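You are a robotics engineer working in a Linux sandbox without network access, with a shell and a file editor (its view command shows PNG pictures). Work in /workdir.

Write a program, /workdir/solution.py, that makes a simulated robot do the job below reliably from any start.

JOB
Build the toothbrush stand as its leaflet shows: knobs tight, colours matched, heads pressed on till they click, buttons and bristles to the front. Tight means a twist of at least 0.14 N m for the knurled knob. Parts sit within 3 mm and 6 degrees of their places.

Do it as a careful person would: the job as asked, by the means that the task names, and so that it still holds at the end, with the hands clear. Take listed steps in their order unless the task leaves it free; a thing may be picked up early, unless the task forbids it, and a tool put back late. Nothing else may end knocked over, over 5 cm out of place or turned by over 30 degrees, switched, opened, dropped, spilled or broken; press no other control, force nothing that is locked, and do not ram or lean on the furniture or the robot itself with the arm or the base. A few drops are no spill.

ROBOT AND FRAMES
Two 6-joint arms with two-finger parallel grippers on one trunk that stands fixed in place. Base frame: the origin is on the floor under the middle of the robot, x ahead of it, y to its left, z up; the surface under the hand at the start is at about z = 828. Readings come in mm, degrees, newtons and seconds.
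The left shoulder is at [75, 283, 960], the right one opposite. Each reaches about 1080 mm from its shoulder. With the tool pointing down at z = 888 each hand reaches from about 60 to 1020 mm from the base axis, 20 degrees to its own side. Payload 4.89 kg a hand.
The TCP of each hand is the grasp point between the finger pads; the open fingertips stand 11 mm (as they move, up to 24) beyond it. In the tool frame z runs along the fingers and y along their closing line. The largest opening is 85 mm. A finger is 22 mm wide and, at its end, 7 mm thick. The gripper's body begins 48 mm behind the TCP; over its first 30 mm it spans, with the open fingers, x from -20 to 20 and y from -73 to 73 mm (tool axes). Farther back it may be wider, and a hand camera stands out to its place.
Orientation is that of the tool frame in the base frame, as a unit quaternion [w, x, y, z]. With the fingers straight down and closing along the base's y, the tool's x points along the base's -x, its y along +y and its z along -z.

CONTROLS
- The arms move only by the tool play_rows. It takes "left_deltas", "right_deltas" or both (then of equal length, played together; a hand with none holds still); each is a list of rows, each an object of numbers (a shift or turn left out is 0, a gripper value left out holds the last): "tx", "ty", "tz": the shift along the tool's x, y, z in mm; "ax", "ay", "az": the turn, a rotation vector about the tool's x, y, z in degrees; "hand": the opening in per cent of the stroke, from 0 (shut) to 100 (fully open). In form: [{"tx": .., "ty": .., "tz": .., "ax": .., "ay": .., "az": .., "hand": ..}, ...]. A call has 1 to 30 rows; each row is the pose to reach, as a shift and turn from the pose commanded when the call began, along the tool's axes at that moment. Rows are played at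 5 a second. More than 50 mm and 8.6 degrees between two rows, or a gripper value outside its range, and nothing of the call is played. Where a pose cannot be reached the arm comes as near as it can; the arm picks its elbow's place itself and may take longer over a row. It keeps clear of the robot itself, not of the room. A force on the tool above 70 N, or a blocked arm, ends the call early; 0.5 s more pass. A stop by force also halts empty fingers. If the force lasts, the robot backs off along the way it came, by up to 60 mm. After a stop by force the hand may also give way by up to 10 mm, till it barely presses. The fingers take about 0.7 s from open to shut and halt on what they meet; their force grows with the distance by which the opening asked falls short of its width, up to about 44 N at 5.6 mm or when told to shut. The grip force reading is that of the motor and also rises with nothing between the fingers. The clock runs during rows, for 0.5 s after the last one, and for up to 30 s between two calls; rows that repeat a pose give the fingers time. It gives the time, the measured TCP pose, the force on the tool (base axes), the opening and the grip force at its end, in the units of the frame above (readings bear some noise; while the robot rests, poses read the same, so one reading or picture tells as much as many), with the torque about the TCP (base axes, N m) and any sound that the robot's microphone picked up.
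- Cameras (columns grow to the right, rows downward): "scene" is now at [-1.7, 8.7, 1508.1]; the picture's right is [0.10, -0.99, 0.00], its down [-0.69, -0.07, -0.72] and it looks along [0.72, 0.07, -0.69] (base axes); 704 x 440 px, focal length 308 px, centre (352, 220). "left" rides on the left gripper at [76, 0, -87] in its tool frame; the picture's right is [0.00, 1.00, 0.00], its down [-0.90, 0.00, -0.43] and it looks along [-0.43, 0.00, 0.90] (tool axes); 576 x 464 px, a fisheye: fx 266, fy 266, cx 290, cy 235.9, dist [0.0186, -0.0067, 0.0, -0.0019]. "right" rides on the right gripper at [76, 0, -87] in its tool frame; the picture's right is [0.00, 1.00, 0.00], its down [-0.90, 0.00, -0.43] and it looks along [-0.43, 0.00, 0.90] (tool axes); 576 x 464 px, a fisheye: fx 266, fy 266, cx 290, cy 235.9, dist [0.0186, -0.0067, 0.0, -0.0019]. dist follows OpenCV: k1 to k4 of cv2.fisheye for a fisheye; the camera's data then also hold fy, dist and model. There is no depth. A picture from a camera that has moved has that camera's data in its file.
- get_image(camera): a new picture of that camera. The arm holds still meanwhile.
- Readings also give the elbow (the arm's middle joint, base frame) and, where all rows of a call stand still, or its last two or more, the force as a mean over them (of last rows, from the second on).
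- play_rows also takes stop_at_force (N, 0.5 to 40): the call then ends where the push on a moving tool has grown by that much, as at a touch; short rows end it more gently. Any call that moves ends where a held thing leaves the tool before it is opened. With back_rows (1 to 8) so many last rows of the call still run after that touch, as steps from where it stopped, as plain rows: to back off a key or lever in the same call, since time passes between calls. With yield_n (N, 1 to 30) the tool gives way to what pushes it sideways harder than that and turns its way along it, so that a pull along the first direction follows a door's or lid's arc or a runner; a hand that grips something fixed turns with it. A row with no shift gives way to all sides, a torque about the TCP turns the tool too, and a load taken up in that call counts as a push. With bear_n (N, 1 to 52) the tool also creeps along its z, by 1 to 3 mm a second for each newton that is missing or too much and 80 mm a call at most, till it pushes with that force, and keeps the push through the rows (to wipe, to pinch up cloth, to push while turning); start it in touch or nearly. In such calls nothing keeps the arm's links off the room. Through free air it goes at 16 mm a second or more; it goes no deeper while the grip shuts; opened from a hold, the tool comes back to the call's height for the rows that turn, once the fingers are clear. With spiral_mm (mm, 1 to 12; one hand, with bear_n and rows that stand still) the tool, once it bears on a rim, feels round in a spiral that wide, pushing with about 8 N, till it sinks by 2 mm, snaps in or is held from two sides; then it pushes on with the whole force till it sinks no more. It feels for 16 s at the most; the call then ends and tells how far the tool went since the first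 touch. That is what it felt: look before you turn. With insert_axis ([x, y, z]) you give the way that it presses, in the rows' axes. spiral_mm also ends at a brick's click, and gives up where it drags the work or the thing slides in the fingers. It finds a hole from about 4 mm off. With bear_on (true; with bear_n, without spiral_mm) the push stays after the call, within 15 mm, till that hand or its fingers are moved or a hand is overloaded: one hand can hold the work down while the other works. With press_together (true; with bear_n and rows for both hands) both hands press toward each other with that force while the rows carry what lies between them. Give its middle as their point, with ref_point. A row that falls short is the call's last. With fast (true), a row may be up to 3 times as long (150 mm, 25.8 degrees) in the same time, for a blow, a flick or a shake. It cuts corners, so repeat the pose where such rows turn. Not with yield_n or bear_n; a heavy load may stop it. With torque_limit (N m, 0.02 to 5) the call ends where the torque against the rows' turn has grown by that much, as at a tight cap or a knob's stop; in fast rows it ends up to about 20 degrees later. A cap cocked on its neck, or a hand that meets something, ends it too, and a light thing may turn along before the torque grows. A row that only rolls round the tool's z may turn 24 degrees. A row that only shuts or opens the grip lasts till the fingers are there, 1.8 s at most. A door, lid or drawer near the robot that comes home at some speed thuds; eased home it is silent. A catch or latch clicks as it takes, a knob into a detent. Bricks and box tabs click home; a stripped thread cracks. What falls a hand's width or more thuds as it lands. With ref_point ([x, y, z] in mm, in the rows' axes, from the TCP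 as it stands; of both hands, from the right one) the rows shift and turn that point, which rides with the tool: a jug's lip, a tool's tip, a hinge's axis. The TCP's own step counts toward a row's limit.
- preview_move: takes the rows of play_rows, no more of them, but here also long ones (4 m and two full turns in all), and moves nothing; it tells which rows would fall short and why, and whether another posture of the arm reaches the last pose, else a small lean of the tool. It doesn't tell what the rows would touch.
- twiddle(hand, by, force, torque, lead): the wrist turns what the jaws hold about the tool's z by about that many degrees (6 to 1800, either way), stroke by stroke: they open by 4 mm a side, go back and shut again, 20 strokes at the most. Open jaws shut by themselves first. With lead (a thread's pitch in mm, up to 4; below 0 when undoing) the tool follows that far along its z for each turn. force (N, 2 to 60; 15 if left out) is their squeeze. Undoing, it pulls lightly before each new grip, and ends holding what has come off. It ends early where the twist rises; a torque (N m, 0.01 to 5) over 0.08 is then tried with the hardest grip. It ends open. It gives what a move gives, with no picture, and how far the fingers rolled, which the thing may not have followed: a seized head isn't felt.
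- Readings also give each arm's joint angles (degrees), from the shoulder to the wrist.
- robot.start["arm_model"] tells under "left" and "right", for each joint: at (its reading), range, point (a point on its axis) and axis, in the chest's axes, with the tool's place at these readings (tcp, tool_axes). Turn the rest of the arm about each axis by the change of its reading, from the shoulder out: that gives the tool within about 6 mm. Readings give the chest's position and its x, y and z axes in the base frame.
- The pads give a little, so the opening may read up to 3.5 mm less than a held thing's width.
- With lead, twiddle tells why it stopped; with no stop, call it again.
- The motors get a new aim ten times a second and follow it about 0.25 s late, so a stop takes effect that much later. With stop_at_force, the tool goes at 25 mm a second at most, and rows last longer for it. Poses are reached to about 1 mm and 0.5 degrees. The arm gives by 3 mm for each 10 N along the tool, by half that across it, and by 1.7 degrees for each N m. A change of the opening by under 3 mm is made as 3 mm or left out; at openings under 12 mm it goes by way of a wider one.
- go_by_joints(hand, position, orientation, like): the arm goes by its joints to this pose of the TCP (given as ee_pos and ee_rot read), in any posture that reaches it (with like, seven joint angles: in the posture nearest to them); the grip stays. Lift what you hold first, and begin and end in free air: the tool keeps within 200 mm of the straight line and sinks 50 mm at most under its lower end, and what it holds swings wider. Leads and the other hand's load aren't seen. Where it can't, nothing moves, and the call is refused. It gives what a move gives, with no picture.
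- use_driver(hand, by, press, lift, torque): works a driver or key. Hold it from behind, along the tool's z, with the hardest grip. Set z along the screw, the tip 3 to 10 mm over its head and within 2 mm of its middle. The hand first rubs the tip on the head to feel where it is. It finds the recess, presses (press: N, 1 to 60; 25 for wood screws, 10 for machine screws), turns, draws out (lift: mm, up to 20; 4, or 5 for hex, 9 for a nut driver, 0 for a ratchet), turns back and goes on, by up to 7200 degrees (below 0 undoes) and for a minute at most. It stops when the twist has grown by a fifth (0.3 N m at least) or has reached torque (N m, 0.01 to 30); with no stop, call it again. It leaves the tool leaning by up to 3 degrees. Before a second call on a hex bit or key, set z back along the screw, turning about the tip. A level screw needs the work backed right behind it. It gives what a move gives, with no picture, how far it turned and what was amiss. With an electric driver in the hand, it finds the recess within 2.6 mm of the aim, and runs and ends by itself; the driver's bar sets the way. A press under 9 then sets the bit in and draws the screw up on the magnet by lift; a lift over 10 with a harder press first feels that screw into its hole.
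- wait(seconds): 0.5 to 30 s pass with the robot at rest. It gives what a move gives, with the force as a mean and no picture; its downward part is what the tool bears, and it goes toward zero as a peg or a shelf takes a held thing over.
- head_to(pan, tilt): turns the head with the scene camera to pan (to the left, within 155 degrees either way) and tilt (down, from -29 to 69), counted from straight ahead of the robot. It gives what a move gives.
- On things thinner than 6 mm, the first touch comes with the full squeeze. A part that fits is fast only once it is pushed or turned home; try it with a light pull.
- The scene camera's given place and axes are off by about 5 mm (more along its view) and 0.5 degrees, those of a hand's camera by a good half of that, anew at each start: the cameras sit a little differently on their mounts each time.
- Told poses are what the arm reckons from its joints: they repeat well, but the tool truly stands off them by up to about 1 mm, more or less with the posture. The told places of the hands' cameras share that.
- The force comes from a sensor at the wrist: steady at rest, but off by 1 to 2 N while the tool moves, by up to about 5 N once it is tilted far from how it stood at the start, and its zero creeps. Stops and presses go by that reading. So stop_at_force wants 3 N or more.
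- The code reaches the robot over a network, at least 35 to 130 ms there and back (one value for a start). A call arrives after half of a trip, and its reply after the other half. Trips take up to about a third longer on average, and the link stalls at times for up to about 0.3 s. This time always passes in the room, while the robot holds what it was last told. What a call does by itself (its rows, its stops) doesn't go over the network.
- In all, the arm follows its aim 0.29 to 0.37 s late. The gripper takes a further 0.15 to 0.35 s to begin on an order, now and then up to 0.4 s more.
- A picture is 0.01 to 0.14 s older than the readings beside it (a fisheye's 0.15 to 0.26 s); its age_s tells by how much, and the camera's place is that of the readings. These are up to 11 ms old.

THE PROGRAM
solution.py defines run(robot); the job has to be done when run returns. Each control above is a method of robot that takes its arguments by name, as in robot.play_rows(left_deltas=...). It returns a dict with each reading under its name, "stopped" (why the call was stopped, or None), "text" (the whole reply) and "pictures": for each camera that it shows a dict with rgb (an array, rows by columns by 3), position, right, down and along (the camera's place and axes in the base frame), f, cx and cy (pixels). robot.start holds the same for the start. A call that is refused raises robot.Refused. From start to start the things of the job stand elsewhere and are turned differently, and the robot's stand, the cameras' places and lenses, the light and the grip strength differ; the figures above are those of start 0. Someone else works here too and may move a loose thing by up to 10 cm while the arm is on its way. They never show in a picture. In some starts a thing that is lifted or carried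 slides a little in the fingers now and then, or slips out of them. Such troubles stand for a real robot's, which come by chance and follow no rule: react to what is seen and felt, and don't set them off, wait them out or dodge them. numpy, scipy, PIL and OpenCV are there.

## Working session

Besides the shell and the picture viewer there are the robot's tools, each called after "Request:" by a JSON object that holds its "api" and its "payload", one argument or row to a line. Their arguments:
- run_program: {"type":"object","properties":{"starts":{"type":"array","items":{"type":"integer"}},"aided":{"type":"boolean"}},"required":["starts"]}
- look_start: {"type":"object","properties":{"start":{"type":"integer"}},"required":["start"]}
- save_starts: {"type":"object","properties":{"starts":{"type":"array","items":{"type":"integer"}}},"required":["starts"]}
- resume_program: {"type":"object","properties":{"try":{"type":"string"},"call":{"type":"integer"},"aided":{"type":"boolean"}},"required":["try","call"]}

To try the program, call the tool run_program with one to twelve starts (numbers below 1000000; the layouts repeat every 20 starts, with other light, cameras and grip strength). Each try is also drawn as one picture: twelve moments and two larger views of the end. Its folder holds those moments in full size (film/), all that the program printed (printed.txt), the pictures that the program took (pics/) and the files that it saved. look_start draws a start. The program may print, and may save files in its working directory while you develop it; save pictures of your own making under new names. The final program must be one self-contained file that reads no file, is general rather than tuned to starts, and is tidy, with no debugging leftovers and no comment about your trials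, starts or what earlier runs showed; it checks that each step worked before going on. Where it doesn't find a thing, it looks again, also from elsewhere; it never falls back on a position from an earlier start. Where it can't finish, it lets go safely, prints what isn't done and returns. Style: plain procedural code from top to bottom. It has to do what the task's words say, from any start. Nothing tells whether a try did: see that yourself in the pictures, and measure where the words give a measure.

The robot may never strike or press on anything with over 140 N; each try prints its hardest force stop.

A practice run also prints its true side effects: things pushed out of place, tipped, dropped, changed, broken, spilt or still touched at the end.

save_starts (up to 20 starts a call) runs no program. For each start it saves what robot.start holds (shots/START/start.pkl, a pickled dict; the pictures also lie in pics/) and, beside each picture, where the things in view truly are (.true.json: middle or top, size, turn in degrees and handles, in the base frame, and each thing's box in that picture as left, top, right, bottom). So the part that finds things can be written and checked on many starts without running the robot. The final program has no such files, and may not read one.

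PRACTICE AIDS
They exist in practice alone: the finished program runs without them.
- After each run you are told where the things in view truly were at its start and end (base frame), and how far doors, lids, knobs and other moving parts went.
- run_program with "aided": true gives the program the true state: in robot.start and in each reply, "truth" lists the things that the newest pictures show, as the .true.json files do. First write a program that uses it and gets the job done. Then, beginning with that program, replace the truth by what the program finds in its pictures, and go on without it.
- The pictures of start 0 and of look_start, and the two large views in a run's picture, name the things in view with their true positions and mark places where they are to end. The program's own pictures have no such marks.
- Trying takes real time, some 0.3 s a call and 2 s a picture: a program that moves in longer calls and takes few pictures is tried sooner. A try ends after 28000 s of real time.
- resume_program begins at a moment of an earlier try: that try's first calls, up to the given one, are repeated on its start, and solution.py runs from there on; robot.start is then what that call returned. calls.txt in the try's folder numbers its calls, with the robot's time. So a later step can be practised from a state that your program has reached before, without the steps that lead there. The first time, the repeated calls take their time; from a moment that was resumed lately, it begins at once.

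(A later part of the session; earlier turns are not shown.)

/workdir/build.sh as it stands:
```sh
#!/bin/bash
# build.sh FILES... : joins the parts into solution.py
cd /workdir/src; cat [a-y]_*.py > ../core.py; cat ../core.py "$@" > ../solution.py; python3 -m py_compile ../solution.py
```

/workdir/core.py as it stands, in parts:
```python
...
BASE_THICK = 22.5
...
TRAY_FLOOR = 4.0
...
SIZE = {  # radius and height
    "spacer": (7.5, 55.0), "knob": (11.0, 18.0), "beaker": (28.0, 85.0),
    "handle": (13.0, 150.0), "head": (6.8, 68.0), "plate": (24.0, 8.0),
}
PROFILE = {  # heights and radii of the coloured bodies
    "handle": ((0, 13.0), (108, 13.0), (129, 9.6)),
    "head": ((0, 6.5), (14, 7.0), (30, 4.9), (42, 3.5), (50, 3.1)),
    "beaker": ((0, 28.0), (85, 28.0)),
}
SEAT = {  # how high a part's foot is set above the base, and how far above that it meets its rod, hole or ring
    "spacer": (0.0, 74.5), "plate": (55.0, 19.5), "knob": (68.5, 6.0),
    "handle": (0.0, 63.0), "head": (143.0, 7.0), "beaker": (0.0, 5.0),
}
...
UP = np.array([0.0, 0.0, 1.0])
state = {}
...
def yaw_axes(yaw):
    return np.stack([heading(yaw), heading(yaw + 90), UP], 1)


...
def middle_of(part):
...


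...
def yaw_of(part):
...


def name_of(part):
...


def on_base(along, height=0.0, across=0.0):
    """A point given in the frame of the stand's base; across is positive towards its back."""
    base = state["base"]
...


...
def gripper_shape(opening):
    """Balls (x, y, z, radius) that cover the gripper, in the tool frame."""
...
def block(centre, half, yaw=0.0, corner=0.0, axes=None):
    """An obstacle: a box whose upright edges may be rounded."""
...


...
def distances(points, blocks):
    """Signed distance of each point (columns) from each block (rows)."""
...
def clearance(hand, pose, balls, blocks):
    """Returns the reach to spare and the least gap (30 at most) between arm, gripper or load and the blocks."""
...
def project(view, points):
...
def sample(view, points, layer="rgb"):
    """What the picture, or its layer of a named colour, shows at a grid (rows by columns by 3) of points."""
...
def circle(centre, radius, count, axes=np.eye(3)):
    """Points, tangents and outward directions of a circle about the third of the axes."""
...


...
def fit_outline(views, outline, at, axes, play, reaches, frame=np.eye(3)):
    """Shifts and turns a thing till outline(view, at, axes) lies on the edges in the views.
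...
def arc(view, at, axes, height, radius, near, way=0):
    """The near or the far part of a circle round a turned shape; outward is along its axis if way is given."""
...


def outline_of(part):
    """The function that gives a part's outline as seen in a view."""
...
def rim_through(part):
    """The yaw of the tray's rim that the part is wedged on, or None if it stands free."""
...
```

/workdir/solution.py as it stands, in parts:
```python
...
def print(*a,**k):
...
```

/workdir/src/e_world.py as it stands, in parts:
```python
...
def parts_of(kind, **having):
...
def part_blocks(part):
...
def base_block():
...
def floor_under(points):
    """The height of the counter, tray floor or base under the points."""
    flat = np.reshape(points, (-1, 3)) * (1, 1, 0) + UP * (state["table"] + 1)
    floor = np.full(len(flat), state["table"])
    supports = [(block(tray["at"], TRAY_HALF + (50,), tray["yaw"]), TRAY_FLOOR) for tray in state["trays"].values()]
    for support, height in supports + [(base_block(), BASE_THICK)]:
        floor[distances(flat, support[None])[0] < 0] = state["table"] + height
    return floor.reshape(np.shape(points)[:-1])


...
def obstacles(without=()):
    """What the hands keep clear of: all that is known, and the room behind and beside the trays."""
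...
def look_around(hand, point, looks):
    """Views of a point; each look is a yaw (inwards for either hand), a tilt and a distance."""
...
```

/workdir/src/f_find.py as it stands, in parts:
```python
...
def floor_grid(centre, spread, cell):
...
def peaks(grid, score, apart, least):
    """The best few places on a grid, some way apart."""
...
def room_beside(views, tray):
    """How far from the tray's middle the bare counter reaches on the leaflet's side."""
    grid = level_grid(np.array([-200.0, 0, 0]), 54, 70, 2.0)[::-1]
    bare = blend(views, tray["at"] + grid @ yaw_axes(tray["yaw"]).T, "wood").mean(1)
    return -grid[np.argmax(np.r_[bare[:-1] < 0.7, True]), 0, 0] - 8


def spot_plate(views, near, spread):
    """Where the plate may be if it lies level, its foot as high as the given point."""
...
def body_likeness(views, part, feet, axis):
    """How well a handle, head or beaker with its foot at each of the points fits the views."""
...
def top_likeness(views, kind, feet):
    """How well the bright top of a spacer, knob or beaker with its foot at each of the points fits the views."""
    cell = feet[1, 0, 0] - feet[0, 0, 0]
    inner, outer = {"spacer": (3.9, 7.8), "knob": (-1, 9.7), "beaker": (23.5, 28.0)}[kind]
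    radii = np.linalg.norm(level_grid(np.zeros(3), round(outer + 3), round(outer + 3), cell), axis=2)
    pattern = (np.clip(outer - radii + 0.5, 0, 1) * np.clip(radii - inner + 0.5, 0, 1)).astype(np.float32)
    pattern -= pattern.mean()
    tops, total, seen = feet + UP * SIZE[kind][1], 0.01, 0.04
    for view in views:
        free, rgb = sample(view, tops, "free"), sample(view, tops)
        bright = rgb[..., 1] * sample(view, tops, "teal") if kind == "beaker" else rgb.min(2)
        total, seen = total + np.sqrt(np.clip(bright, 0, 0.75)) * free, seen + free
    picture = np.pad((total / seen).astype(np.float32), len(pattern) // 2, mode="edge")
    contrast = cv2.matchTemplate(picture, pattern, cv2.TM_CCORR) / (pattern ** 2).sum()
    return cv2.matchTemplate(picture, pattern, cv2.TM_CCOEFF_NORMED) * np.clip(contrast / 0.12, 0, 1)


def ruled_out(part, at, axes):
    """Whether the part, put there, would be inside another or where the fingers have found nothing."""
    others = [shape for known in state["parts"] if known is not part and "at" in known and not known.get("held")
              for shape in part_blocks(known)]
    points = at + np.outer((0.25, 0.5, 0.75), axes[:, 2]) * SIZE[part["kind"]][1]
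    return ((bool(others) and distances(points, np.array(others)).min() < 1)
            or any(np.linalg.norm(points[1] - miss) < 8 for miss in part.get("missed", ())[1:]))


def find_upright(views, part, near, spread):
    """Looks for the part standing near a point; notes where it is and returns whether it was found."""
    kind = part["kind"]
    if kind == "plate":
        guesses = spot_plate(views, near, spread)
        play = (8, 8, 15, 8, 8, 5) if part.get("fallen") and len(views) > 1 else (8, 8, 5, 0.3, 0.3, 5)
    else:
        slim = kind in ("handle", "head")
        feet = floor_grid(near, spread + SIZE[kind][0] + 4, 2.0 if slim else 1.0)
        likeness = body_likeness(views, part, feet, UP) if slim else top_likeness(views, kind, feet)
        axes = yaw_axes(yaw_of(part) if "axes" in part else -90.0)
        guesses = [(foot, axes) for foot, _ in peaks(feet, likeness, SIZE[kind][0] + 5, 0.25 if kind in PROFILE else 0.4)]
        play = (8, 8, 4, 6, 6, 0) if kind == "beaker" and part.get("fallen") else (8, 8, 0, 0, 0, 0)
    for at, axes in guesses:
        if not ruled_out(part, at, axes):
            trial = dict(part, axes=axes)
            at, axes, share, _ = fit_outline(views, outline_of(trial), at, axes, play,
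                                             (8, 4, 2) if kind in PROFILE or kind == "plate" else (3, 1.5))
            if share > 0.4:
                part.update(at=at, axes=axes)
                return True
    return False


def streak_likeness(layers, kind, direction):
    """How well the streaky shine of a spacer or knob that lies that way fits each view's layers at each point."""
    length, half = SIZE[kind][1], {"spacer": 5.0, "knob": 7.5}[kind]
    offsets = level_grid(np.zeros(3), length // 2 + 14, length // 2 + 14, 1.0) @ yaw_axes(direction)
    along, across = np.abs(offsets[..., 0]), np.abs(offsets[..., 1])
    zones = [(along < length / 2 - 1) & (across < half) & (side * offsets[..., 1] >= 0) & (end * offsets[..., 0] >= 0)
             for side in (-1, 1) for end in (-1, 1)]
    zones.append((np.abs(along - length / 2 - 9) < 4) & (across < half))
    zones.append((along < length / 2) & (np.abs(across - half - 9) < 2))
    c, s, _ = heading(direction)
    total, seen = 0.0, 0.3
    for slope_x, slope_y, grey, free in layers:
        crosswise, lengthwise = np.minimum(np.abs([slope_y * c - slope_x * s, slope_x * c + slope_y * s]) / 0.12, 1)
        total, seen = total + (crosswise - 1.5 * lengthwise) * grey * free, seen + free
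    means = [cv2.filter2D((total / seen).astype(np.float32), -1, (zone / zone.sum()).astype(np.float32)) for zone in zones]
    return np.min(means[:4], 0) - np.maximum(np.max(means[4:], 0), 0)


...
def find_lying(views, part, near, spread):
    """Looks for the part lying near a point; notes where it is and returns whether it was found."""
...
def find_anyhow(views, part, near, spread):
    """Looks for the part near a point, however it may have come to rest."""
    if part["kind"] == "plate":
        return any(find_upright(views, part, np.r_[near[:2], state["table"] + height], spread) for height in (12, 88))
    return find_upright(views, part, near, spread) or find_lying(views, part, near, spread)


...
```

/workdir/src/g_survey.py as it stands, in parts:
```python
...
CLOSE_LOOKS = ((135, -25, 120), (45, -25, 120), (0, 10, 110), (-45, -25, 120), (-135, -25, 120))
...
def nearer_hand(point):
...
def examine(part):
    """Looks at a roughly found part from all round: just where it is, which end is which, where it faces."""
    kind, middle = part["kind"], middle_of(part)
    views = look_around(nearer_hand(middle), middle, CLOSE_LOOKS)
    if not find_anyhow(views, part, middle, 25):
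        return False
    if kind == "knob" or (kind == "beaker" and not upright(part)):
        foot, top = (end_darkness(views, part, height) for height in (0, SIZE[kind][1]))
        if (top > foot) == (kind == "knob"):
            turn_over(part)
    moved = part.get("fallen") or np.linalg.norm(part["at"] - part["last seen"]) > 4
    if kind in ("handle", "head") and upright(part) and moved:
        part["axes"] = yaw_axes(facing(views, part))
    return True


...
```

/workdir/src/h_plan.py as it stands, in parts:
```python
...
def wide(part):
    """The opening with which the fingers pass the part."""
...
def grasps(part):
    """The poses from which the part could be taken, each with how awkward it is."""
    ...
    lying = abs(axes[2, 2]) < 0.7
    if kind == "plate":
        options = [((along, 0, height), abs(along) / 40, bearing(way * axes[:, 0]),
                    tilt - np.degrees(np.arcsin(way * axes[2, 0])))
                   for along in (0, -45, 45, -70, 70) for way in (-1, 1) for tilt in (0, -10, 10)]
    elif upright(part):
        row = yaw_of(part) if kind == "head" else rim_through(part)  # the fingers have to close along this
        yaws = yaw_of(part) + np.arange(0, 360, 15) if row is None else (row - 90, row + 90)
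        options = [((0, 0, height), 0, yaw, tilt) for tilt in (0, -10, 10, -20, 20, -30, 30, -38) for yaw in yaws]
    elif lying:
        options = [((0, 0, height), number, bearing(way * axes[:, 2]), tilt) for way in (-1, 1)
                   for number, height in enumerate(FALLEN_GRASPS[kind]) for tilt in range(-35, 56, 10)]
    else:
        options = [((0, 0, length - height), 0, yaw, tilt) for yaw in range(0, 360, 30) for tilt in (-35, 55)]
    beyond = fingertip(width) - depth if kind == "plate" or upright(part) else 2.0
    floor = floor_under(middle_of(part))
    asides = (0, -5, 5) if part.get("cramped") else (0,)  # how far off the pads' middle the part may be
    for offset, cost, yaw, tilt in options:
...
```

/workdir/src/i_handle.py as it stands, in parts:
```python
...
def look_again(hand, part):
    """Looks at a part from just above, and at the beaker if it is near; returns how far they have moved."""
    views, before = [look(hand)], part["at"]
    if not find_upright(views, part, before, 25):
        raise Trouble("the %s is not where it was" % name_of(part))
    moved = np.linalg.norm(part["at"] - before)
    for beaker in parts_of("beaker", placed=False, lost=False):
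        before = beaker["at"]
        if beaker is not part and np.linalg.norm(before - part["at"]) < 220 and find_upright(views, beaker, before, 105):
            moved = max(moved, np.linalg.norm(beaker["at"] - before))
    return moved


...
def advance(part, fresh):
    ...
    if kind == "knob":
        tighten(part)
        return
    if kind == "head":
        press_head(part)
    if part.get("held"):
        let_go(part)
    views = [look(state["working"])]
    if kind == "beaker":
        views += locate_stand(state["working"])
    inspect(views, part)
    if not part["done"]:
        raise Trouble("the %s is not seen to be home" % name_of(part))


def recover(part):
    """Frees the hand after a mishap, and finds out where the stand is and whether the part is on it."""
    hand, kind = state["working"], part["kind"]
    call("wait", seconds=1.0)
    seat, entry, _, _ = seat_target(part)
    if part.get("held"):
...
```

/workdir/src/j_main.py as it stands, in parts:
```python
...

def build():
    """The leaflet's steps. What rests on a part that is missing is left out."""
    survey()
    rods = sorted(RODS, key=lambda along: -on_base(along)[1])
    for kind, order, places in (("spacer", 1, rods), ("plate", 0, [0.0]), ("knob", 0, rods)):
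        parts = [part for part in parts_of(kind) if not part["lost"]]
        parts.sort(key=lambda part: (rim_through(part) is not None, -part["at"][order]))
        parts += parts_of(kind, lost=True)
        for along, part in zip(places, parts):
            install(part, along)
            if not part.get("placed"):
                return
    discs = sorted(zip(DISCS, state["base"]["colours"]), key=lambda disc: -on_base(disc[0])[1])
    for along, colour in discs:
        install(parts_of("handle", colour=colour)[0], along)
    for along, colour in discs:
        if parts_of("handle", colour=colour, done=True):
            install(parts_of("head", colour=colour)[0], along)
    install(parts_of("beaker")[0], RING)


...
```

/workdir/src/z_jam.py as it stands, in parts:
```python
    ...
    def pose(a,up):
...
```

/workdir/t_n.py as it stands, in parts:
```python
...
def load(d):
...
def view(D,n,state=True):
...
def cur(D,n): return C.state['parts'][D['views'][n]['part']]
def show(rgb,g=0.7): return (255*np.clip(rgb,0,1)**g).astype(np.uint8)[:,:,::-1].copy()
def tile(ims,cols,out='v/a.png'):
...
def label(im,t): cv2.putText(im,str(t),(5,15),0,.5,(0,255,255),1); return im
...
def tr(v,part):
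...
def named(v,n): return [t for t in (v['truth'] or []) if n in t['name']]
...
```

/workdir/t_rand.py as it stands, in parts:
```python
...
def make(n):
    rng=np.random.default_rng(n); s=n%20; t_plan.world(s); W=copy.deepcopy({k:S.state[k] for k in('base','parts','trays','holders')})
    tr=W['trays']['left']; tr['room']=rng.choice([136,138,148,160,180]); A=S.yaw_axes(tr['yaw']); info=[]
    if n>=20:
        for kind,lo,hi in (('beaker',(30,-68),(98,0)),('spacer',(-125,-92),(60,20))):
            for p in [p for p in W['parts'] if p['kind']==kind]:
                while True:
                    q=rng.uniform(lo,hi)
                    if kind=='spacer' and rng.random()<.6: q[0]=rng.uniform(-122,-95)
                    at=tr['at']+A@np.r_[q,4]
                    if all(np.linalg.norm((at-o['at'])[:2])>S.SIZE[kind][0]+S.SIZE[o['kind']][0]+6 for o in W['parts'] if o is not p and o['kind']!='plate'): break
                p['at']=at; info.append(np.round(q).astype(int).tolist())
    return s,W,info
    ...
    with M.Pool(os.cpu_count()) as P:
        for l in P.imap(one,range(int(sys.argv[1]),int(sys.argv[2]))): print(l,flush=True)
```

```bash
cd /workdir && python3 - <<'E'
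def sub(f,a,b):
    s=open(f).read(); assert s.count(a)==1,(f,a,s.count(a)); open(f,'w').write(s.replace(a,b))
f='src/f_find.py'
sub(f,'''    """How well the bright top of a spacer, knob or beaker with its foot at each of the points fits the views."""
''','''    """How well the top of a spacer, knob or beaker with its foot at each of the points fits the views.

    A steel top is brighter than the tray, and less colourful than the counter.
    """
''')
sub(f,'''        bright = rgb[..., 1] * sample(view, tops, "teal") if kind == "beaker" else rgb.min(2)
        total, seen = total + np.sqrt(np.clip(bright, 0, 0.75)) * free, seen + free
    picture = np.pad((total / seen).astype(np.float32), len(pattern) // 2, mode="edge")
    contrast = cv2.matchTemplate(picture, pattern, cv2.TM_CCORR) / (pattern ** 2).sum()
    return cv2.matchTemplate(picture, pattern, cv2.TM_CCOEFF_NORMED) * np.clip(contrast / 0.12, 0, 1)
''','''        if kind == "beaker":
            marks = [rgb[..., 1] * sample(view, tops, "teal")]
        else:
            marks = [rgb.min(2), np.clip(0.6 - 1.2 * np.ptp(rgb, axis=2), 0, 1) ** 2]
        total, seen = total + np.sqrt(np.clip(marks, 0, 0.75)) * free, seen + free
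    scores = []
    for layer in total / seen:
        picture = np.pad(layer.astype(np.float32), len(pattern) // 2, mode="edge")
        contrast = cv2.matchTemplate(picture, pattern, cv2.TM_CCORR) / (pattern ** 2).sum()
        scores.append(cv2.matchTemplate(picture, pattern, cv2.TM_CCOEFF_NORMED) * np.clip(contrast / 0.12, 0, 1))
    return np.max(scores, 0)
''')
sub(f,'''    """Whether the part, put there, would be inside another or where the fingers have found nothing."""
    others = [shape for known in state["parts"] if known is not part and "at" in known and not known.get("held")
              for shape in part_blocks(known)]
    points = at + np.outer((0.25, 0.5, 0.75), axes[:, 2]) * SIZE[part["kind"]][1]
    return ((bool(others) and distances(points, np.array(others)).min() < 1)
            or any(np.linalg.norm(points[1] - miss) < 8 for miss in part.get("missed", ())[1:]))
''','''    """Whether the part, put there, would be inside something else or where it has been reached for in vain."""
    points = at + np.outer((0.5, 0.75), axes[:, 2]) * SIZE[part["kind"]][1]
    return (distances(points, obstacles([part])).min() < -2
            or any(np.linalg.norm(points[0] - miss) < 8 for miss in part.get("missed", ())[1:]))
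''')
s=open(f).read()
a=s.index('def find_upright'); b=s.index('def streak_likeness')
s=s[:a]+'''def spot_upright(views, part, near, spread, perches):
    """Where the part may stand, on the floor or at any of the given heights above it; the likeliest place first."""
    kind, found = part["kind"], []
    slim = kind in ("handle", "head")
    for perch in perches:
        feet = floor_grid(near, spread + SIZE[kind][0] + 4, 2.0 if slim else 1.0) + UP * perch
        likeness = body_likeness(views, part, feet, UP) if slim else top_likeness(views, kind, feet)
        found += peaks(feet, likeness, SIZE[kind][0] + 5, 0.25 if kind in PROFILE else 0.4)
    axes = yaw_axes(yaw_of(part) if "axes" in part else -90.0)
    return [(foot, axes) for foot, _ in sorted(found, key=lambda peak: -peak[1])]


def find_upright(views, part, near, spread, perches=(0,)):
    """Looks for the part standing near a point; notes where it is and returns whether it was found."""
    kind = part["kind"]
    if kind == "plate":
        guesses = spot_plate(views, near, spread)
        play = (8, 8, 15, 8, 8, 5) if part.get("fallen") and len(views) > 1 else (8, 8, 5, 0.3, 0.3, 5)
    else:
        guesses = spot_upright(views, part, near, spread, perches)
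        play = (8, 8, 4, 6, 6, 0) if kind == "beaker" and part.get("fallen") else (8, 8, 4 * (len(perches) > 1), 0, 0, 0)
    for at, axes in guesses:
        if not ruled_out(part, at, axes):
            trial = dict(part, axes=axes)
            at, axes, share, _ = fit_outline(views, outline_of(trial), at, axes, play,
                                             (8, 4, 2) if kind in PROFILE or kind == "plate" else (3, 1.5))
            if share > 0.4:
                if kind != "plate" and at[2] < floor_under(at) + 3:
                    at[2] = floor_under(at)
                part.update(at=at, axes=axes)
                return True
    return False


'''+s[b:]
open(f,'w').write(s)
sub(f,'''    return find_upright(views, part, near, spread) or find_lying(views, part, near, spread)
''','''    return find_upright(views, part, near, spread, (0, 7, 14)) or find_lying(views, part, near, spread)
''')
sub('src/i_handle.py','''    if not find_upright(views, part, before, 25):
''','''    if not find_upright(views, part, before, 25, (before[2] - floor_under(before),)):
''')
sub('src/g_survey.py','''    views = look_around(nearer_hand(middle), middle, CLOSE_LOOKS)
    if not find_anyhow''','''    views, blocks = look_around(nearer_hand(middle), middle, CLOSE_LOOKS), obstacles([part])
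    views = [view for view in views if distances(np.linspace(view["place"], middle + 8 * UP, 60), blocks).min() > 0] or views
    if not find_anyhow''')
sub('src/e_world.py','''    """The height of the counter, tray floor or base under the points."""''','''    """The height of the counter, tray floor, base or fitted plate under the points."""''')
sub('src/e_world.py','''    for support, height in supports + [(base_block(), BASE_THICK)]:
''','''    supports.append((base_block(), BASE_THICK))
    if parts_of("plate", placed=True):
        supports.append((block(on_base(0), (120, 24, 50), state["base"]["yaw"]), BASE_THICK + SEAT["handle"][1]))
    for support, height in supports:
''')
E
sleep 200; cat v/rand.txt | wc -l
```

```text
140
```

```bash
cat /tmp/bash_jobs.1000/4420e70fc690/stdout
```

```text
23 room 136 [[74, -59], [-88, -68], [-120, -45]] minx 9000000000 ['Mishap: there is no way to take the spacer', 'Not done: spacer, spacer, plate, knob, knob, blue handle, pink handle,']
24 room 138 [[58, -29], [-119, -2], [-117, -55]] minx -211 ['cramped spacer [ 88. -30.]', 'rest spacer']
31 room 148 [[35, -22], [-121, -16], [-106, 18]] minx -162 ['cramped spacer [ 49. -20.]']
35 room 136 [[61, -4], [25, -74], [-121, -92]] minx -84 ['cramped spacer [76.  0.]']
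38 room 138 [[47, -19], [-99, 12], [-118, -43]] minx -71 ['cramped spacer [ 73. -20.]', 'rest head']
47 room 136 [[81, -36], [-117, 16], [-102, -35]] minx -79 ['cramped spacer [ 89. -30.]']
52 room 180 [[69, -33], [-124, -30], [-96, -90]] minx -110 ['rest spacer']
54 room 138 [[61, -23], [-101, 12], [-117, -12]] minx 9000000000 ['Mishap: there is no way to take the spacer', 'Not done: spacer, spacer, plate, knob, knob, blue handle, pink handle,']
57 room 136 [[62, -11], [-110, -48], [-115, -20]] minx 9000000000 ['Mishap: there is no way to take the spacer', 'Not done: spacer, spacer, plate, knob, knob, blue handle, pink handle,']
58 room 148 [[90, -51], [-114, 3], [-99, -33]] minx -71 ['cramped spacer [ 46. -20.]', 'rest head']
60 room 136 [[97, -9], [-108, -80], [-125, -31]] minx -72 ['Mishap: there is no way to take the spacer', 'Not done: spacer, plate, knob, knob, blue handle, pink handle, green h']
74 room 136 [[65, -22], [-122, -29], [13, 17]] minx 9000000000 ['Mishap: there is no way to take the spacer', 'Not done: spacer, spacer, plate, knob, knob, blue handle, pink handle,']
76 room 148 [[97, -22], [-107, -83], [-114, -56]] minx 9000000000 ['Mishap: there is no way to take the spacer', 'Not done: spacer, spacer, plate, knob, knob, blue handle, pink handle,']
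77 room 136 [[67, -51], [-100, -56], [-112, -24]] minx 9000000000 ['Mishap: there is no way to take the spacer', 'Not done: spacer, spacer, plate, knob, knob, blue handle, pink handle,']
78 room 160 [[92, -33], [-112, -50], [-65, -27]] minx -71 ['rest head']
81 room 136 [[72, -38], [-114, -40], [-117, 11]] minx -90 ['cramped spacer [ 94. -30.]', 'cramped spacer [ 84. -20.]']
97 room 136 [[59, -33], [-103, -87], [-115, 14]] minx -87 ['cramped spacer [ 86. -30.]']
98 room 138 [[88, -63], [-114, -82], [-118, -59]] minx 9000000000 ['Mishap: there is no way to take the spacer', 'Not done: spacer, spacer, plate, knob, knob, blue handle, pink handle,']
102 room 148 [[70, -12], [-98, -15], [-119, 19]] minx -148 ['cramped spacer [ 61. -20.]']
105 room 138 [[97, -61], [-98, -48], [-107, -23]] minx 9000000000 ['Mishap: there is no way to take the spacer', 'Not done: spacer, spacer, plate, knob, knob, blue handle, pink handle,']
107 room 136 [[80, -35], [-111, -45], [-116, -1]] minx -77 ['cramped spacer [ 88. -30.]']
108 room 136 [[73, -60], [-119, -30], [-116, -71]] minx -155 ['cramped spacer [ 92. -30.]']
113 room 138 [[72, -37], [-121, -36], [6, -37]] minx 9000000000 ['Mishap: there is no way to take the spacer', 'Stopped: no clear way for the left hand', 'Not done: spacer, spacer, plate, knob, knob, blue handle, pink handle,']
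116 room 138 [[90, -3], [-114, -35], [-113, -57]] minx 9000000000 ['Mishap: there is no way to take the spacer', 'Not done: spacer, spacer, plate, knob, knob, blue handle, pink handle,']
118 room 138 [[94, -49], [-104, -33], [47, -43]] minx -71 ['rest head']
119 room 148 [[80, -12], [-107, -7], [-122, -29]] minx 9000000000 ['Mishap: there is no way to take the spacer', 'Not done: spacer, spacer, plate, knob, knob, blue handle, pink handle,']
121 room 138 [[69, -28], [-116, -42], [-119, -5]] minx -90 ['cramped spacer [ 94. -30.]']
138 room 160 [[83, -30], [-104, 5], [-94, -83]] minx -75 ['rest head']
141 room 138 [[98, -68], [-91, -32], [-101, -59]] minx -110 ['cramped spacer [-71.  10.]']
147 room 136 [[83, -25], [-119, -5], [-106, -47]] minx 9000000000 ['Mishap: there is no way to take the spacer', 'Not done: spacer, spacer, plate, knob, knob, blue handle, pink handle,']
149 room 138 [[48, -53], [-109, -41], [-99, -14]] minx 9000000000 ['Mishap: there is no way to take the spacer', 'Not done: spacer, spacer, plate, knob, knob, blue handle, pink handle,']
154 room 138 [[44, -6], [-110, -33], [-96, -67]] minx -72 ['cramped spacer [-67.  10.]']
157 room 136 [[89, -41], [-89, -55], [-120, -11]] minx 9000000000 ['Mishap: there is no way to take the spacer', 'Not done: spacer, spacer, plate, knob, knob, blue handle, pink handle,']
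158 room 148 [[83, -28], [-99, 19], [-120, -80]] minx -71 ['rest head']
21:-147 22:-168 24:-211 31:-162 37:-171 48:-141 49:-152 62:-149 67:-154 70:-141 82:-156 85:-157 90:-141 102:-148 106:-167 108:-155 114:-145 122:-160 124:-149 129:-167 130:-150 133:-146 139:-150 142:-167 144:-161 
```

```bash
cd /workdir && python3 - <<'E'
def sub(f,a,b):
    s=open(f).read(); assert s.count(a)==1,(f,a,s.count(a)); open(f,'w').write(s.replace(a,b))
sub('src/f_find.py','True]), 0, 0] - 8','True]), 0, 0] - 3')
sub('src/h_plan.py','''        options = [((0, 0, height), 0, yaw, tilt) for tilt in (0, -10, 10, -20, 20, -30, 30, -38) for yaw in yaws]
''','''        tilts = (0, -10, 10, -20, 20, -30, 30, -38) + (38, 46) * part.get("cramped", False)
        options = [((0, 0, height), 0, yaw, tilt) for tilt in tilts for yaw in yaws]
''')
sub('src/j_main.py','''    for kind, order, places in (("spacer", 1, rods), ("plate", 0, [0.0]), ("knob", 0, rods)):
        parts = [part for part in parts_of(kind) if not part["lost"]]
        parts.sort(key=lambda part: (rim_through(part) is not None, -part["at"][order]))
        parts += parts_of(kind, lost=True)
        for along, part in zip(places, parts):
''','''    for kind, places in (("spacer", rods), ("plate", [0.0]), ("knob", rods)):
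        for along, part in zip(places, sorted(parts_of(kind), key=awkwardness)):
''')
sub('src/j_main.py','''def build():
''','''def awkwardness(part):
    """Orders like parts: the one that is easier to get at is taken first."""
    if part["lost"]:
        return np.inf
    blocks, balls = obstacles([part]), gripper_shape(wide(part))
    room = max(clearance("left", pose, balls, blocks)[1] for pose, _ in grasps(part) if pose[4] == 0)
    return 100 * (rim_through(part) is not None) - min(room, 8) - 0.001 * part["at"][0]


def build():
''')
E
./build.sh dev.txt; sed -i "s/rng.choice(\[136,138,148,160,180\])/rng.choice([136,138,148,160,180])+5/; s/range(int(sys.argv\[1\]),int(sys.argv\[2\]))/(range(int(sys.argv[1]),int(sys.argv[2])) if len(sys.argv)==3 else map(int,sys.argv[1:]))/" t_rand.py; time OMP_NUM_THREADS=1 python3 t_rand.py 23 54 57 60 74 76 77 98 105 113 116 119 147 149 157 24 | cut -c1-250
```

```text
23 room 141 [[74, -59], [-88, -68], [-120, -45]] minx -94 ['cramped spacer [-80.  10.]']
54 room 143 [[61, -23], [-101, 12], [-117, -12]] minx -110 []
57 room 141 [[62, -11], [-110, -48], [-115, -20]] minx -159 ['cramped spacer [ 36. -20.]']
60 room 141 [[97, -9], [-108, -80], [-125, -31]] minx -72 ['Mishap: there is no way to take the spacer', 'Not done: spacer, plate, knob, knob, blue handle, pink handle, green h']
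74 room 141 [[65, -22], [-122, -29], [13, 17]] minx -73 ['cramped spacer [ 83. -30.]']
76 room 153 [[97, -22], [-107, -83], [-114, -56]] minx -80 []
77 room 141 [[67, -51], [-100, -56], [-112, -24]] minx -87 []
98 room 143 [[88, -63], [-114, -82], [-118, -59]] minx -77 ['cramped spacer [ 31. -10.]', 'rest head']
105 room 143 [[97, -61], [-98, -48], [-107, -23]] minx -153 []
113 room 143 [[72, -37], [-121, -36], [6, -37]] minx -101 ['cramped spacer [ 67. -20.]']
116 room 143 [[90, -3], [-114, -35], [-113, -57]] minx 9000000000 ['Mishap: there is no way to take the spacer', 'Not done: spacer, spacer, plate, knob, knob, blue handle, pink handle,']
119 room 153 [[80, -12], [-107, -7], [-122, -29]] minx -119 []
147 room 141 [[83, -25], [-119, -5], [-106, -47]] minx -127 []
149 room 143 [[48, -53], [-109, -41], [-99, -14]] minx -105 []
157 room 141 [[89, -41], [-89, -55], [-120, -11]] minx -87 ['cramped spacer [ 86. -30.]']
24 room 143 [[58, -29], [-119, -2], [-117, -55]] minx -163 []
real	1m41.590s
user	3m8.113s
sys	0m0.178s
```

```bash
cd /workdir && python3 - <<'E'
def sub(f,a,b):
    s=open(f).read(); assert s.count(a)==1,(f,a,s.count(a)); open(f,'w').write(s.replace(a,b))
sub('src/f_find.py','''    return np.max(scores, 0)
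''','''    return np.where(floor_under(feet) == state["table"] + TRAY_FLOOR, scores[0], np.max(scores, 0))
''')
E
./build.sh dev.txt; cat > t_x.py <<'E'
from t_n import *
import time
def groups(D):
    g=[]
    for n,k in enumerate(D['views']):
        if k['tag'] in('look_around/search','look_around/examine'):
            size=3 if 'search' in k['tag'] else 5
            if g and g[-1][0]==k['tag'] and len(g[-1][1])<size and g[-1][1][-1]==n-1: g[-1][1].append(n)
            else: g.append((k['tag'],[n]))
    return g
real=C.fit_outline; F=[]
def fo(*a,**k):
    r=real(*a,**k); F.append(f'{r[2]:.2f}'); return r
C.fit_outline=fo
for run in sys.argv[1:]:
    D=load(run); print(run)
    for tag,ns in groups(D)[:9]:
        V=[view(D,n) for n in ns]; p=cur(D,ns[-1]); t=time.time(); F.clear()
        if 'examine' in tag:
            near=C.middle_of(p); blocks=C.obstacles([p]); V=[v for v in V if C.distances(np.linspace(v['place'],near+8*C.UP,60),blocks).min()>0] or V; r=C.find_anyhow(V,p,near,25)
        else:
            pl,ax=V[1]['tool']; near=pl+ax[:,2]*(pl[2]-868)/-ax[2,2]; r=C.find_anyhow(V,p,near,150)
        T=tr(V[0],p) if r else None
        print(' ',tag[12:],ns[0],len(V),C.name_of(p),r,r and (np.round(C.middle_of(p)).tolist(),np.round(p['axes'][2,2],1)),T and np.round(C.middle_of(p)-T['centre'],1),F,f'{time.time()-t:.1f}s')
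E
python3 t_x.py 020_start40 020_start53 020_start47 013_start2 013_start5 | cut -c1-260
```

```text
020_start40
  search 25 3 spacer True ([578.0, 378.0, 867.0], np.float64(1.0)) [ 0.2  0.1 -0.5] ['0.85'] 0.9s
  search 28 3 spacer True ([578.0, 378.0, 868.0], np.float64(1.0)) [-0.2  0.  -0.3] ['0.83'] 0.8s
  examine 31 5 spacer True ([578.0, 378.0, 869.0], np.float64(1.0)) [-0.2  0.1  0.5] ['0.84'] 0.1s
  search 36 3 spacer True ([577.0, 378.0, 868.0], np.float64(1.0)) [-0.7  0.4  0.5] ['0.78'] 0.8s
  examine 39 5 spacer True ([578.0, 378.0, 869.0], np.float64(1.0)) [-0.2  0.1  0.7] ['0.85'] 0.1s
  search 44 3 spacer False False None ['0.26', '0.26', '0.24', '0.22', '0.29', '0.23', '0.27', '0.15', '0.16', '0.22', '0.31', '0.26', '0.17', '0.20', '0.27'] 2.8s
  search 47 3 spacer False False None ['0.17', '0.14', '0.34', '0.17', '0.27'] 2.6s
  search 50 3 spacer False False None ['0.26', '0.22', '0.24', '0.27', '0.19', '0.27', '0.28', '0.22', '0.20', '0.40', '0.19', '0.24', '0.24', '0.21', '0.21', '0.22'] 2.8s
  search 53 3 spacer False False None ['0.23', '0.21', '0.20', '0.19', '0.24', '0.17', '0.19'] 2.6s
020_start53
  search 32 3 spacer True ([592.0, -7.0, 855.0], np.float64(1.0)) [ 0.2 -0.1  0.1] ['0.82'] 0.6s
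  examine 35 5 spacer True ([592.0, -7.0, 855.0], np.float64(1.0)) [ 0.1 -0.   0.1] ['0.78'] 0.1s
  search 55 3 knob True ([678.0, 119.0, 837.0], np.float64(1.0)) [ 0.6  1.5 -0.4] ['0.20', '0.00', '0.71'] 1.0s
  examine 58 3 knob False False None ['0.18', '0.23', '0.00', '0.26', '0.22', '0.26', '0.00', '0.21', '0.00', '0.22', '0.00'] 0.3s
  search 63 3 knob True ([877.0, 63.0, 837.0], np.float64(1.0)) [199.8 -54.   -0.4] ['0.53'] 0.9s
  examine 66 3 knob False False None ['0.20', '0.24', '0.14', '0.00', '0.17', '0.00', '0.12', '0.00', '0.18', '0.22'] 0.2s
  search 71 3 knob True ([714.0, 262.0, 936.0], np.float64(1.0)) [-12.9  -0.9   8.7] ['0.53'] 0.8s
  examine 74 4 knob False False None ['0.13', '0.13', '0.22'] 0.2s
  search 79 3 knob True ([883.0, -100.0, 861.0], np.float64(1.0)) [ 205.9 -216.7   23.5] ['0.20', '0.33', '0.23', '0.23', '0.51'] 0.9s
020_start47
  search 25 3 spacer True ([612.0, 459.0, 859.0], np.float64(1.0)) [ 0.3 -0.3  0.3] ['0.99'] 0.7s
  examine 28 4 spacer True ([612.0, 459.0, 859.0], np.float64(1.0)) [0.2 0.  0.3] ['0.78'] 0.1s
  search 43 3 knob True ([669.0, 348.0, 841.0], np.float64(1.0)) [ 0.7 -0.4 -0.2] ['0.73'] 0.8s
  examine 46 5 knob True ([669.0, 347.0, 841.0], np.float64(1.0)) [ 0.6 -0.6 -0.2] ['0.59'] 0.1s
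  search 55 3 blue handle True ([661.0, -224.0, 907.0], np.float64(1.0)) [-0.7  0.2 -0.2] ['0.65'] 0.6s
  examine 58 5 blue handle True ([661.0, -224.0, 907.0], np.float64(1.0)) [-0.7  0.2 -0.2] ['0.62'] 0.2s
  search 87 3 beaker False False None [] 1.0s
  search 90 3 beaker False False None [] 1.0s
  search 93 3 beaker False False None [] 1.0s
013_start2
  search 35 3 knob True ([828.0, 315.0, 841.0], np.float64(1.0)) [-0.2 -0.  -0.2] ['0.91'] 0.8s
  examine 38 5 knob True ([829.0, 315.0, 841.0], np.float64(1.0)) [ 0.5  0.3 -0.2] ['0.58'] 0.1s
  search 43 3 knob True ([829.0, 315.0, 841.0], np.float64(1.0)) [ 0.9 -0.  -0.2] ['0.84'] 0.8s
  examine 46 5 knob True ([829.0, 315.0, 841.0], np.float64(1.0)) [ 0.7  0.2 -0.2] ['0.55'] 0.1s
  search 51 3 knob True ([715.0, 383.0, 841.0], np.float64(1.0)) [ 0.9  0.5 -0.2] ['0.76'] 0.8s
  examine 54 5 knob True ([828.0, 315.0, 841.0], np.float64(1.0)) [ 0.3  0.4 -0.2] ['0.58'] 0.1s
  search 59 3 knob True ([829.0, 315.0, 841.0], np.float64(1.0)) [ 0.8 -0.  -0.2] ['0.83'] 0.8s
  examine 62 5 knob True ([829.0, 315.0, 841.0], np.float64(1.0)) [ 0.5  0.1 -0.2] ['0.58'] 0.1s
  search 67 3 knob True ([829.0, 315.0, 841.0], np.float64(1.0)) [ 0.8  0.  -0.2] ['0.84'] 0.8s
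013_start5
  search 59 3 orange head True ([718.0, -271.0, 866.0], np.float64(1.0)) [ 0.8 -0.3 -0.1] ['0.86'] 0.4s
  examine 62 5 orange head True ([718.0, -271.0, 866.0], np.float64(1.0)) [ 1.  -0.2 -0.1] ['0.83'] 0.1s
```

```bash
cd /workdir && cat > t_y.py <<'E'
from t_n import *
D=load('020_start53'); ims=[]
for n in (55,56,57,59,60,61,63,64,65,90,91,92):
    v=view(D,n); c=C.project(v,np.array([677.5,117.5,840.])); s=cv2.getRectSubPix(show(v['rgb'],.8),(56,56),tuple(map(float,c)))
    im=cv2.resize(s,None,fx=5,fy=5,interpolation=cv2.INTER_CUBIC)
    for r,h,col in((9,846,(0,0,255)),(11,828,(255,0,0))):
        for q in C.project(v,C.circle(np.array([677.5,117.5,h]),r,12)[0]): cv2.circle(im,tuple(((q-c+28)*5).astype(int)),1,col,-1)
    ims.append(label(im,n))
tile(ims,6)
E
python3 t_y.py
```

```text
(no output)
```

View /workdir/v/a.png

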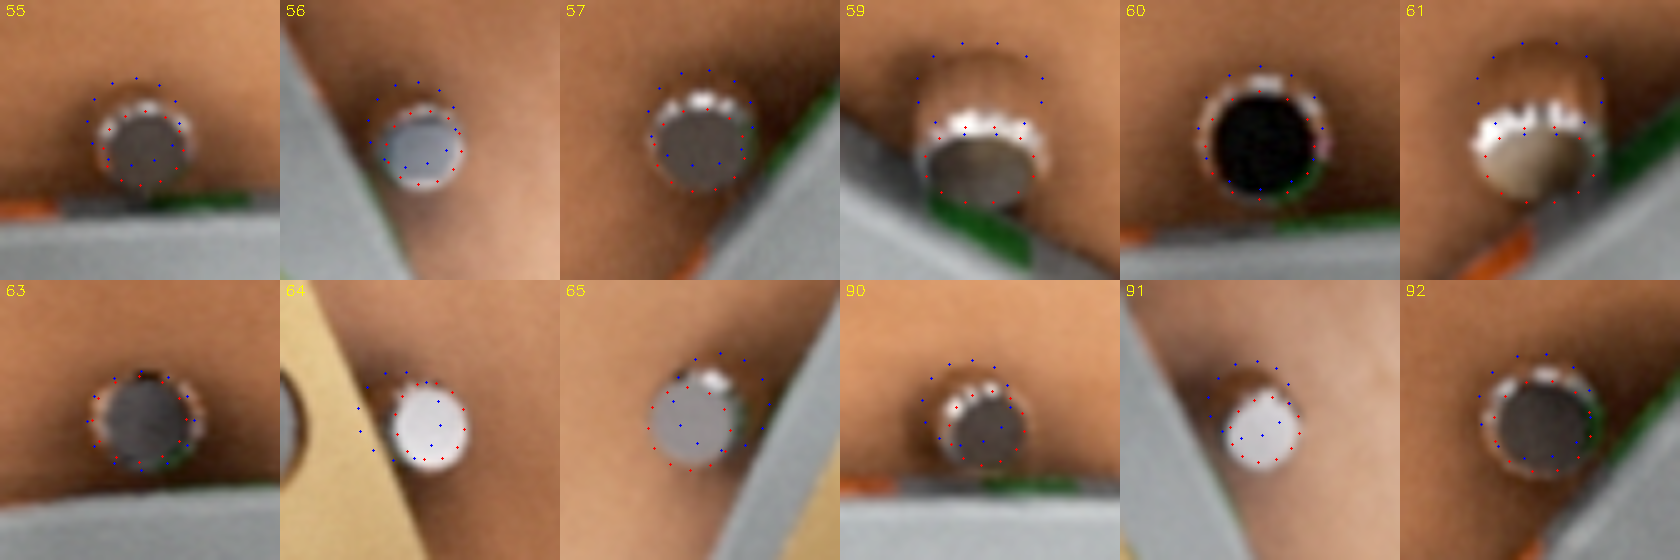

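```bash
cd /workdir && cat > t_y.py <<'E'
from t_n import *
def groups(D):
    g=[]
    for n,k in enumerate(D['views']):
        if k['tag'] in('look_around/search','look_around/examine'):
            size=3 if 'search' in k['tag'] else 5
            if g and g[-1][0]==k['tag'] and len(g[-1][1])<size and g[-1][1][-1]==n-1: g[-1][1].append(n)
            else: g.append((k['tag'],[n]))
    return g
A=lambda v,at,ax:[C.arc(v,at,ax,18,9.0,False)+('grey',None)]
B=lambda v,at,ax:[C.circle(at+18*C.UP,9.0,36)+(None,None)]
for run in sys.argv[1:]:
    D=load(run); print(run)
    for tag,ns in groups(D)[:16]:
        V=[view(D,n) for n in ns]; p=cur(D,ns[-1])
        if p['kind']!='knob': continue
        if 'examine' in tag:
            near=C.middle_of(p); blocks=C.obstacles([p]); V=[v for v in V if C.distances(np.linspace(v['place'],near+8*C.UP,60),blocks).min()>0] or V; sp=25
        else:
            pl,ax=V[1]['tool']; near=pl+ax[:,2]*(pl[2]-868)/-ax[2,2]; sp=150
        found=[]
        for perch in (0,):
            feet=C.floor_grid(near,sp+15,1.0)+C.UP*perch; found+=C.peaks(feet,C.top_likeness(V,'knob',feet),16,.4)
        out=[]
        T=[t for v in V for t in named(v,'knob')]
        for at,sc in sorted(found,key=lambda f:-f[1]):
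            if C.ruled_out(p,at,np.eye(3)): continue
            ra,rb=[C.fit_outline(V,o,at,np.eye(3),(8,8,0,0,0,0),(3,1.5)) for o in (A,B)]
            e=min([np.linalg.norm(rb[0]+9*C.UP-t['centre']) for t in T],default=99)
            out.append(f"{'*%.1f'%e if e<5 else ''}({sc:.2f} {ra[2]:.2f} {rb[2]:.2f})")
        print(' ',tag[12:],ns[0],len(V),*out)
E
python3 t_y.py 020_start53 020_start47 013_start2 | cut -c1-260
```

```text
020_start53
  search 55 3 (0.87 0.20 0.52) *1.6(0.72 0.73 0.84) (0.67 0.17 0.44) (0.63 0.26 0.36) (0.56 0.36 0.52) (0.53 0.12 0.35)
  examine 58 3 (0.54 0.14 0.20) (0.53 0.17 0.25) *1.1(0.49 0.25 0.82) (0.45 0.12 0.18) (0.44 0.00 0.24) (0.41 0.22 0.20)
  search 63 3 (0.87 0.26 0.49) *2.1(0.85 0.78 0.83) (0.78 0.20 0.33) (0.76 0.26 0.26) (0.67 0.17 0.31)
  examine 66 3 (0.54 0.11 0.23) (0.52 0.21 0.16) *1.4(0.49 0.14 0.78) (0.43 0.00 0.17) (0.42 0.14 0.14) (0.41 0.21 0.22)
  search 71 3 *2.3(0.59 0.18 0.65) (0.56 0.11 0.25) (0.56 0.21 0.18) (0.56 0.20 0.19) (0.56 0.00 0.26)
  examine 74 4 (0.55 0.10 0.29) (0.43 0.22 0.17)
  search 79 3 (0.74 0.33 0.33) (0.70 0.19 0.59) (0.65 0.14 0.51)
  examine 82 5
  search 90 3 (0.87 0.12 0.65) *1.9(0.74 0.42 0.84) (0.68 0.17 0.33) (0.67 0.24 0.44) (0.49 0.17 0.19) (0.48 0.09 0.31)
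  examine 93 3 (0.54 0.18 0.22) *1.0(0.52 0.16 0.67) (0.51 0.21 0.16) (0.45 0.10 0.22) (0.43 0.17 0.13) (0.42 0.07 0.25)
  search 98 3 (0.87 0.32 0.49) *2.0(0.85 0.70 0.84) (0.78 0.19 0.31) (0.77 0.29 0.27) (0.67 0.19 0.31)
  examine 101 3 (0.55 0.16 0.09) (0.52 0.19 0.27) *1.2(0.50 0.14 0.81) (0.45 0.14 0.18) (0.43 0.00 0.19) (0.41 0.19 0.24)
  search 106 3 (0.59 0.14 0.45) (0.59 0.11 0.27) (0.57 0.21 0.17) (0.57 0.13 0.25) *2.7(0.56 0.21 0.67)
  search 109 3 (0.77 0.33 0.33) (0.69 0.26 0.56) (0.65 0.16 0.45)
020_start47
  search 43 3 *0.8(0.90 0.75 0.67) (0.55 0.20 0.44) (0.55 0.13 0.28) (0.53 0.19 0.19)
  examine 46 5 *0.9(0.92 0.59 0.73)
013_start2
  search 35 3 *0.5(0.85 0.93 0.59)
  examine 38 5 *1.1(0.86 0.58 0.66)
  search 43 3 *0.8(0.89 0.84 0.71) (0.56 0.42 0.19) (0.54 0.14 0.19) (0.52 0.16 0.18) (0.51 0.00 0.31)
  examine 46 5 *0.9(0.85 0.53 0.73)
  search 51 3 *0.7(0.88 0.88 0.72) (0.58 0.42 0.22) (0.54 0.20 0.10) (0.53 0.18 0.26) (0.51 0.11 0.07)
  examine 54 5 *0.6(0.86 0.58 0.72)
  search 59 3 *0.7(0.88 0.83 0.73) (0.60 0.47 0.27) (0.55 0.22 0.15) (0.54 0.20 0.25) (0.52 0.20 0.19)
  examine 62 5 *1.0(0.84 0.56 0.69)
  search 67 3 *0.7(0.89 0.84 0.77) (0.59 0.44 0.21) (0.54 0.20 0.17) (0.53 0.29 0.30) (0.51 0.09 0.19)
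  examine 70 5 *1.0(0.86 0.58 0.73)
  search 75 3 *0.6(0.89 0.93 0.80) (0.61 0.31 0.21) (0.57 0.20 0.15) (0.54 0.00 0.29) (0.53 0.23 0.27)
  examine 78 5 *0.8(0.87 0.53 0.73)
  search 83 3 *0.6(0.89 0.88 0.77) (0.60 0.42 0.21) (0.54 0.22 0.16) (0.53 0.14 0.26) (0.51 0.16 0.26)
  examine 86 5 *0.9(0.87 0.58 0.65)
  search 91 3 *0.8(0.90 0.88 0.75) (0.59 0.42 0.24) (0.54 0.16 0.26) (0.54 0.22 0.11) (0.52 0.23 0.15)
  examine 94 5 *1.0(0.85 0.58 0.67)
```

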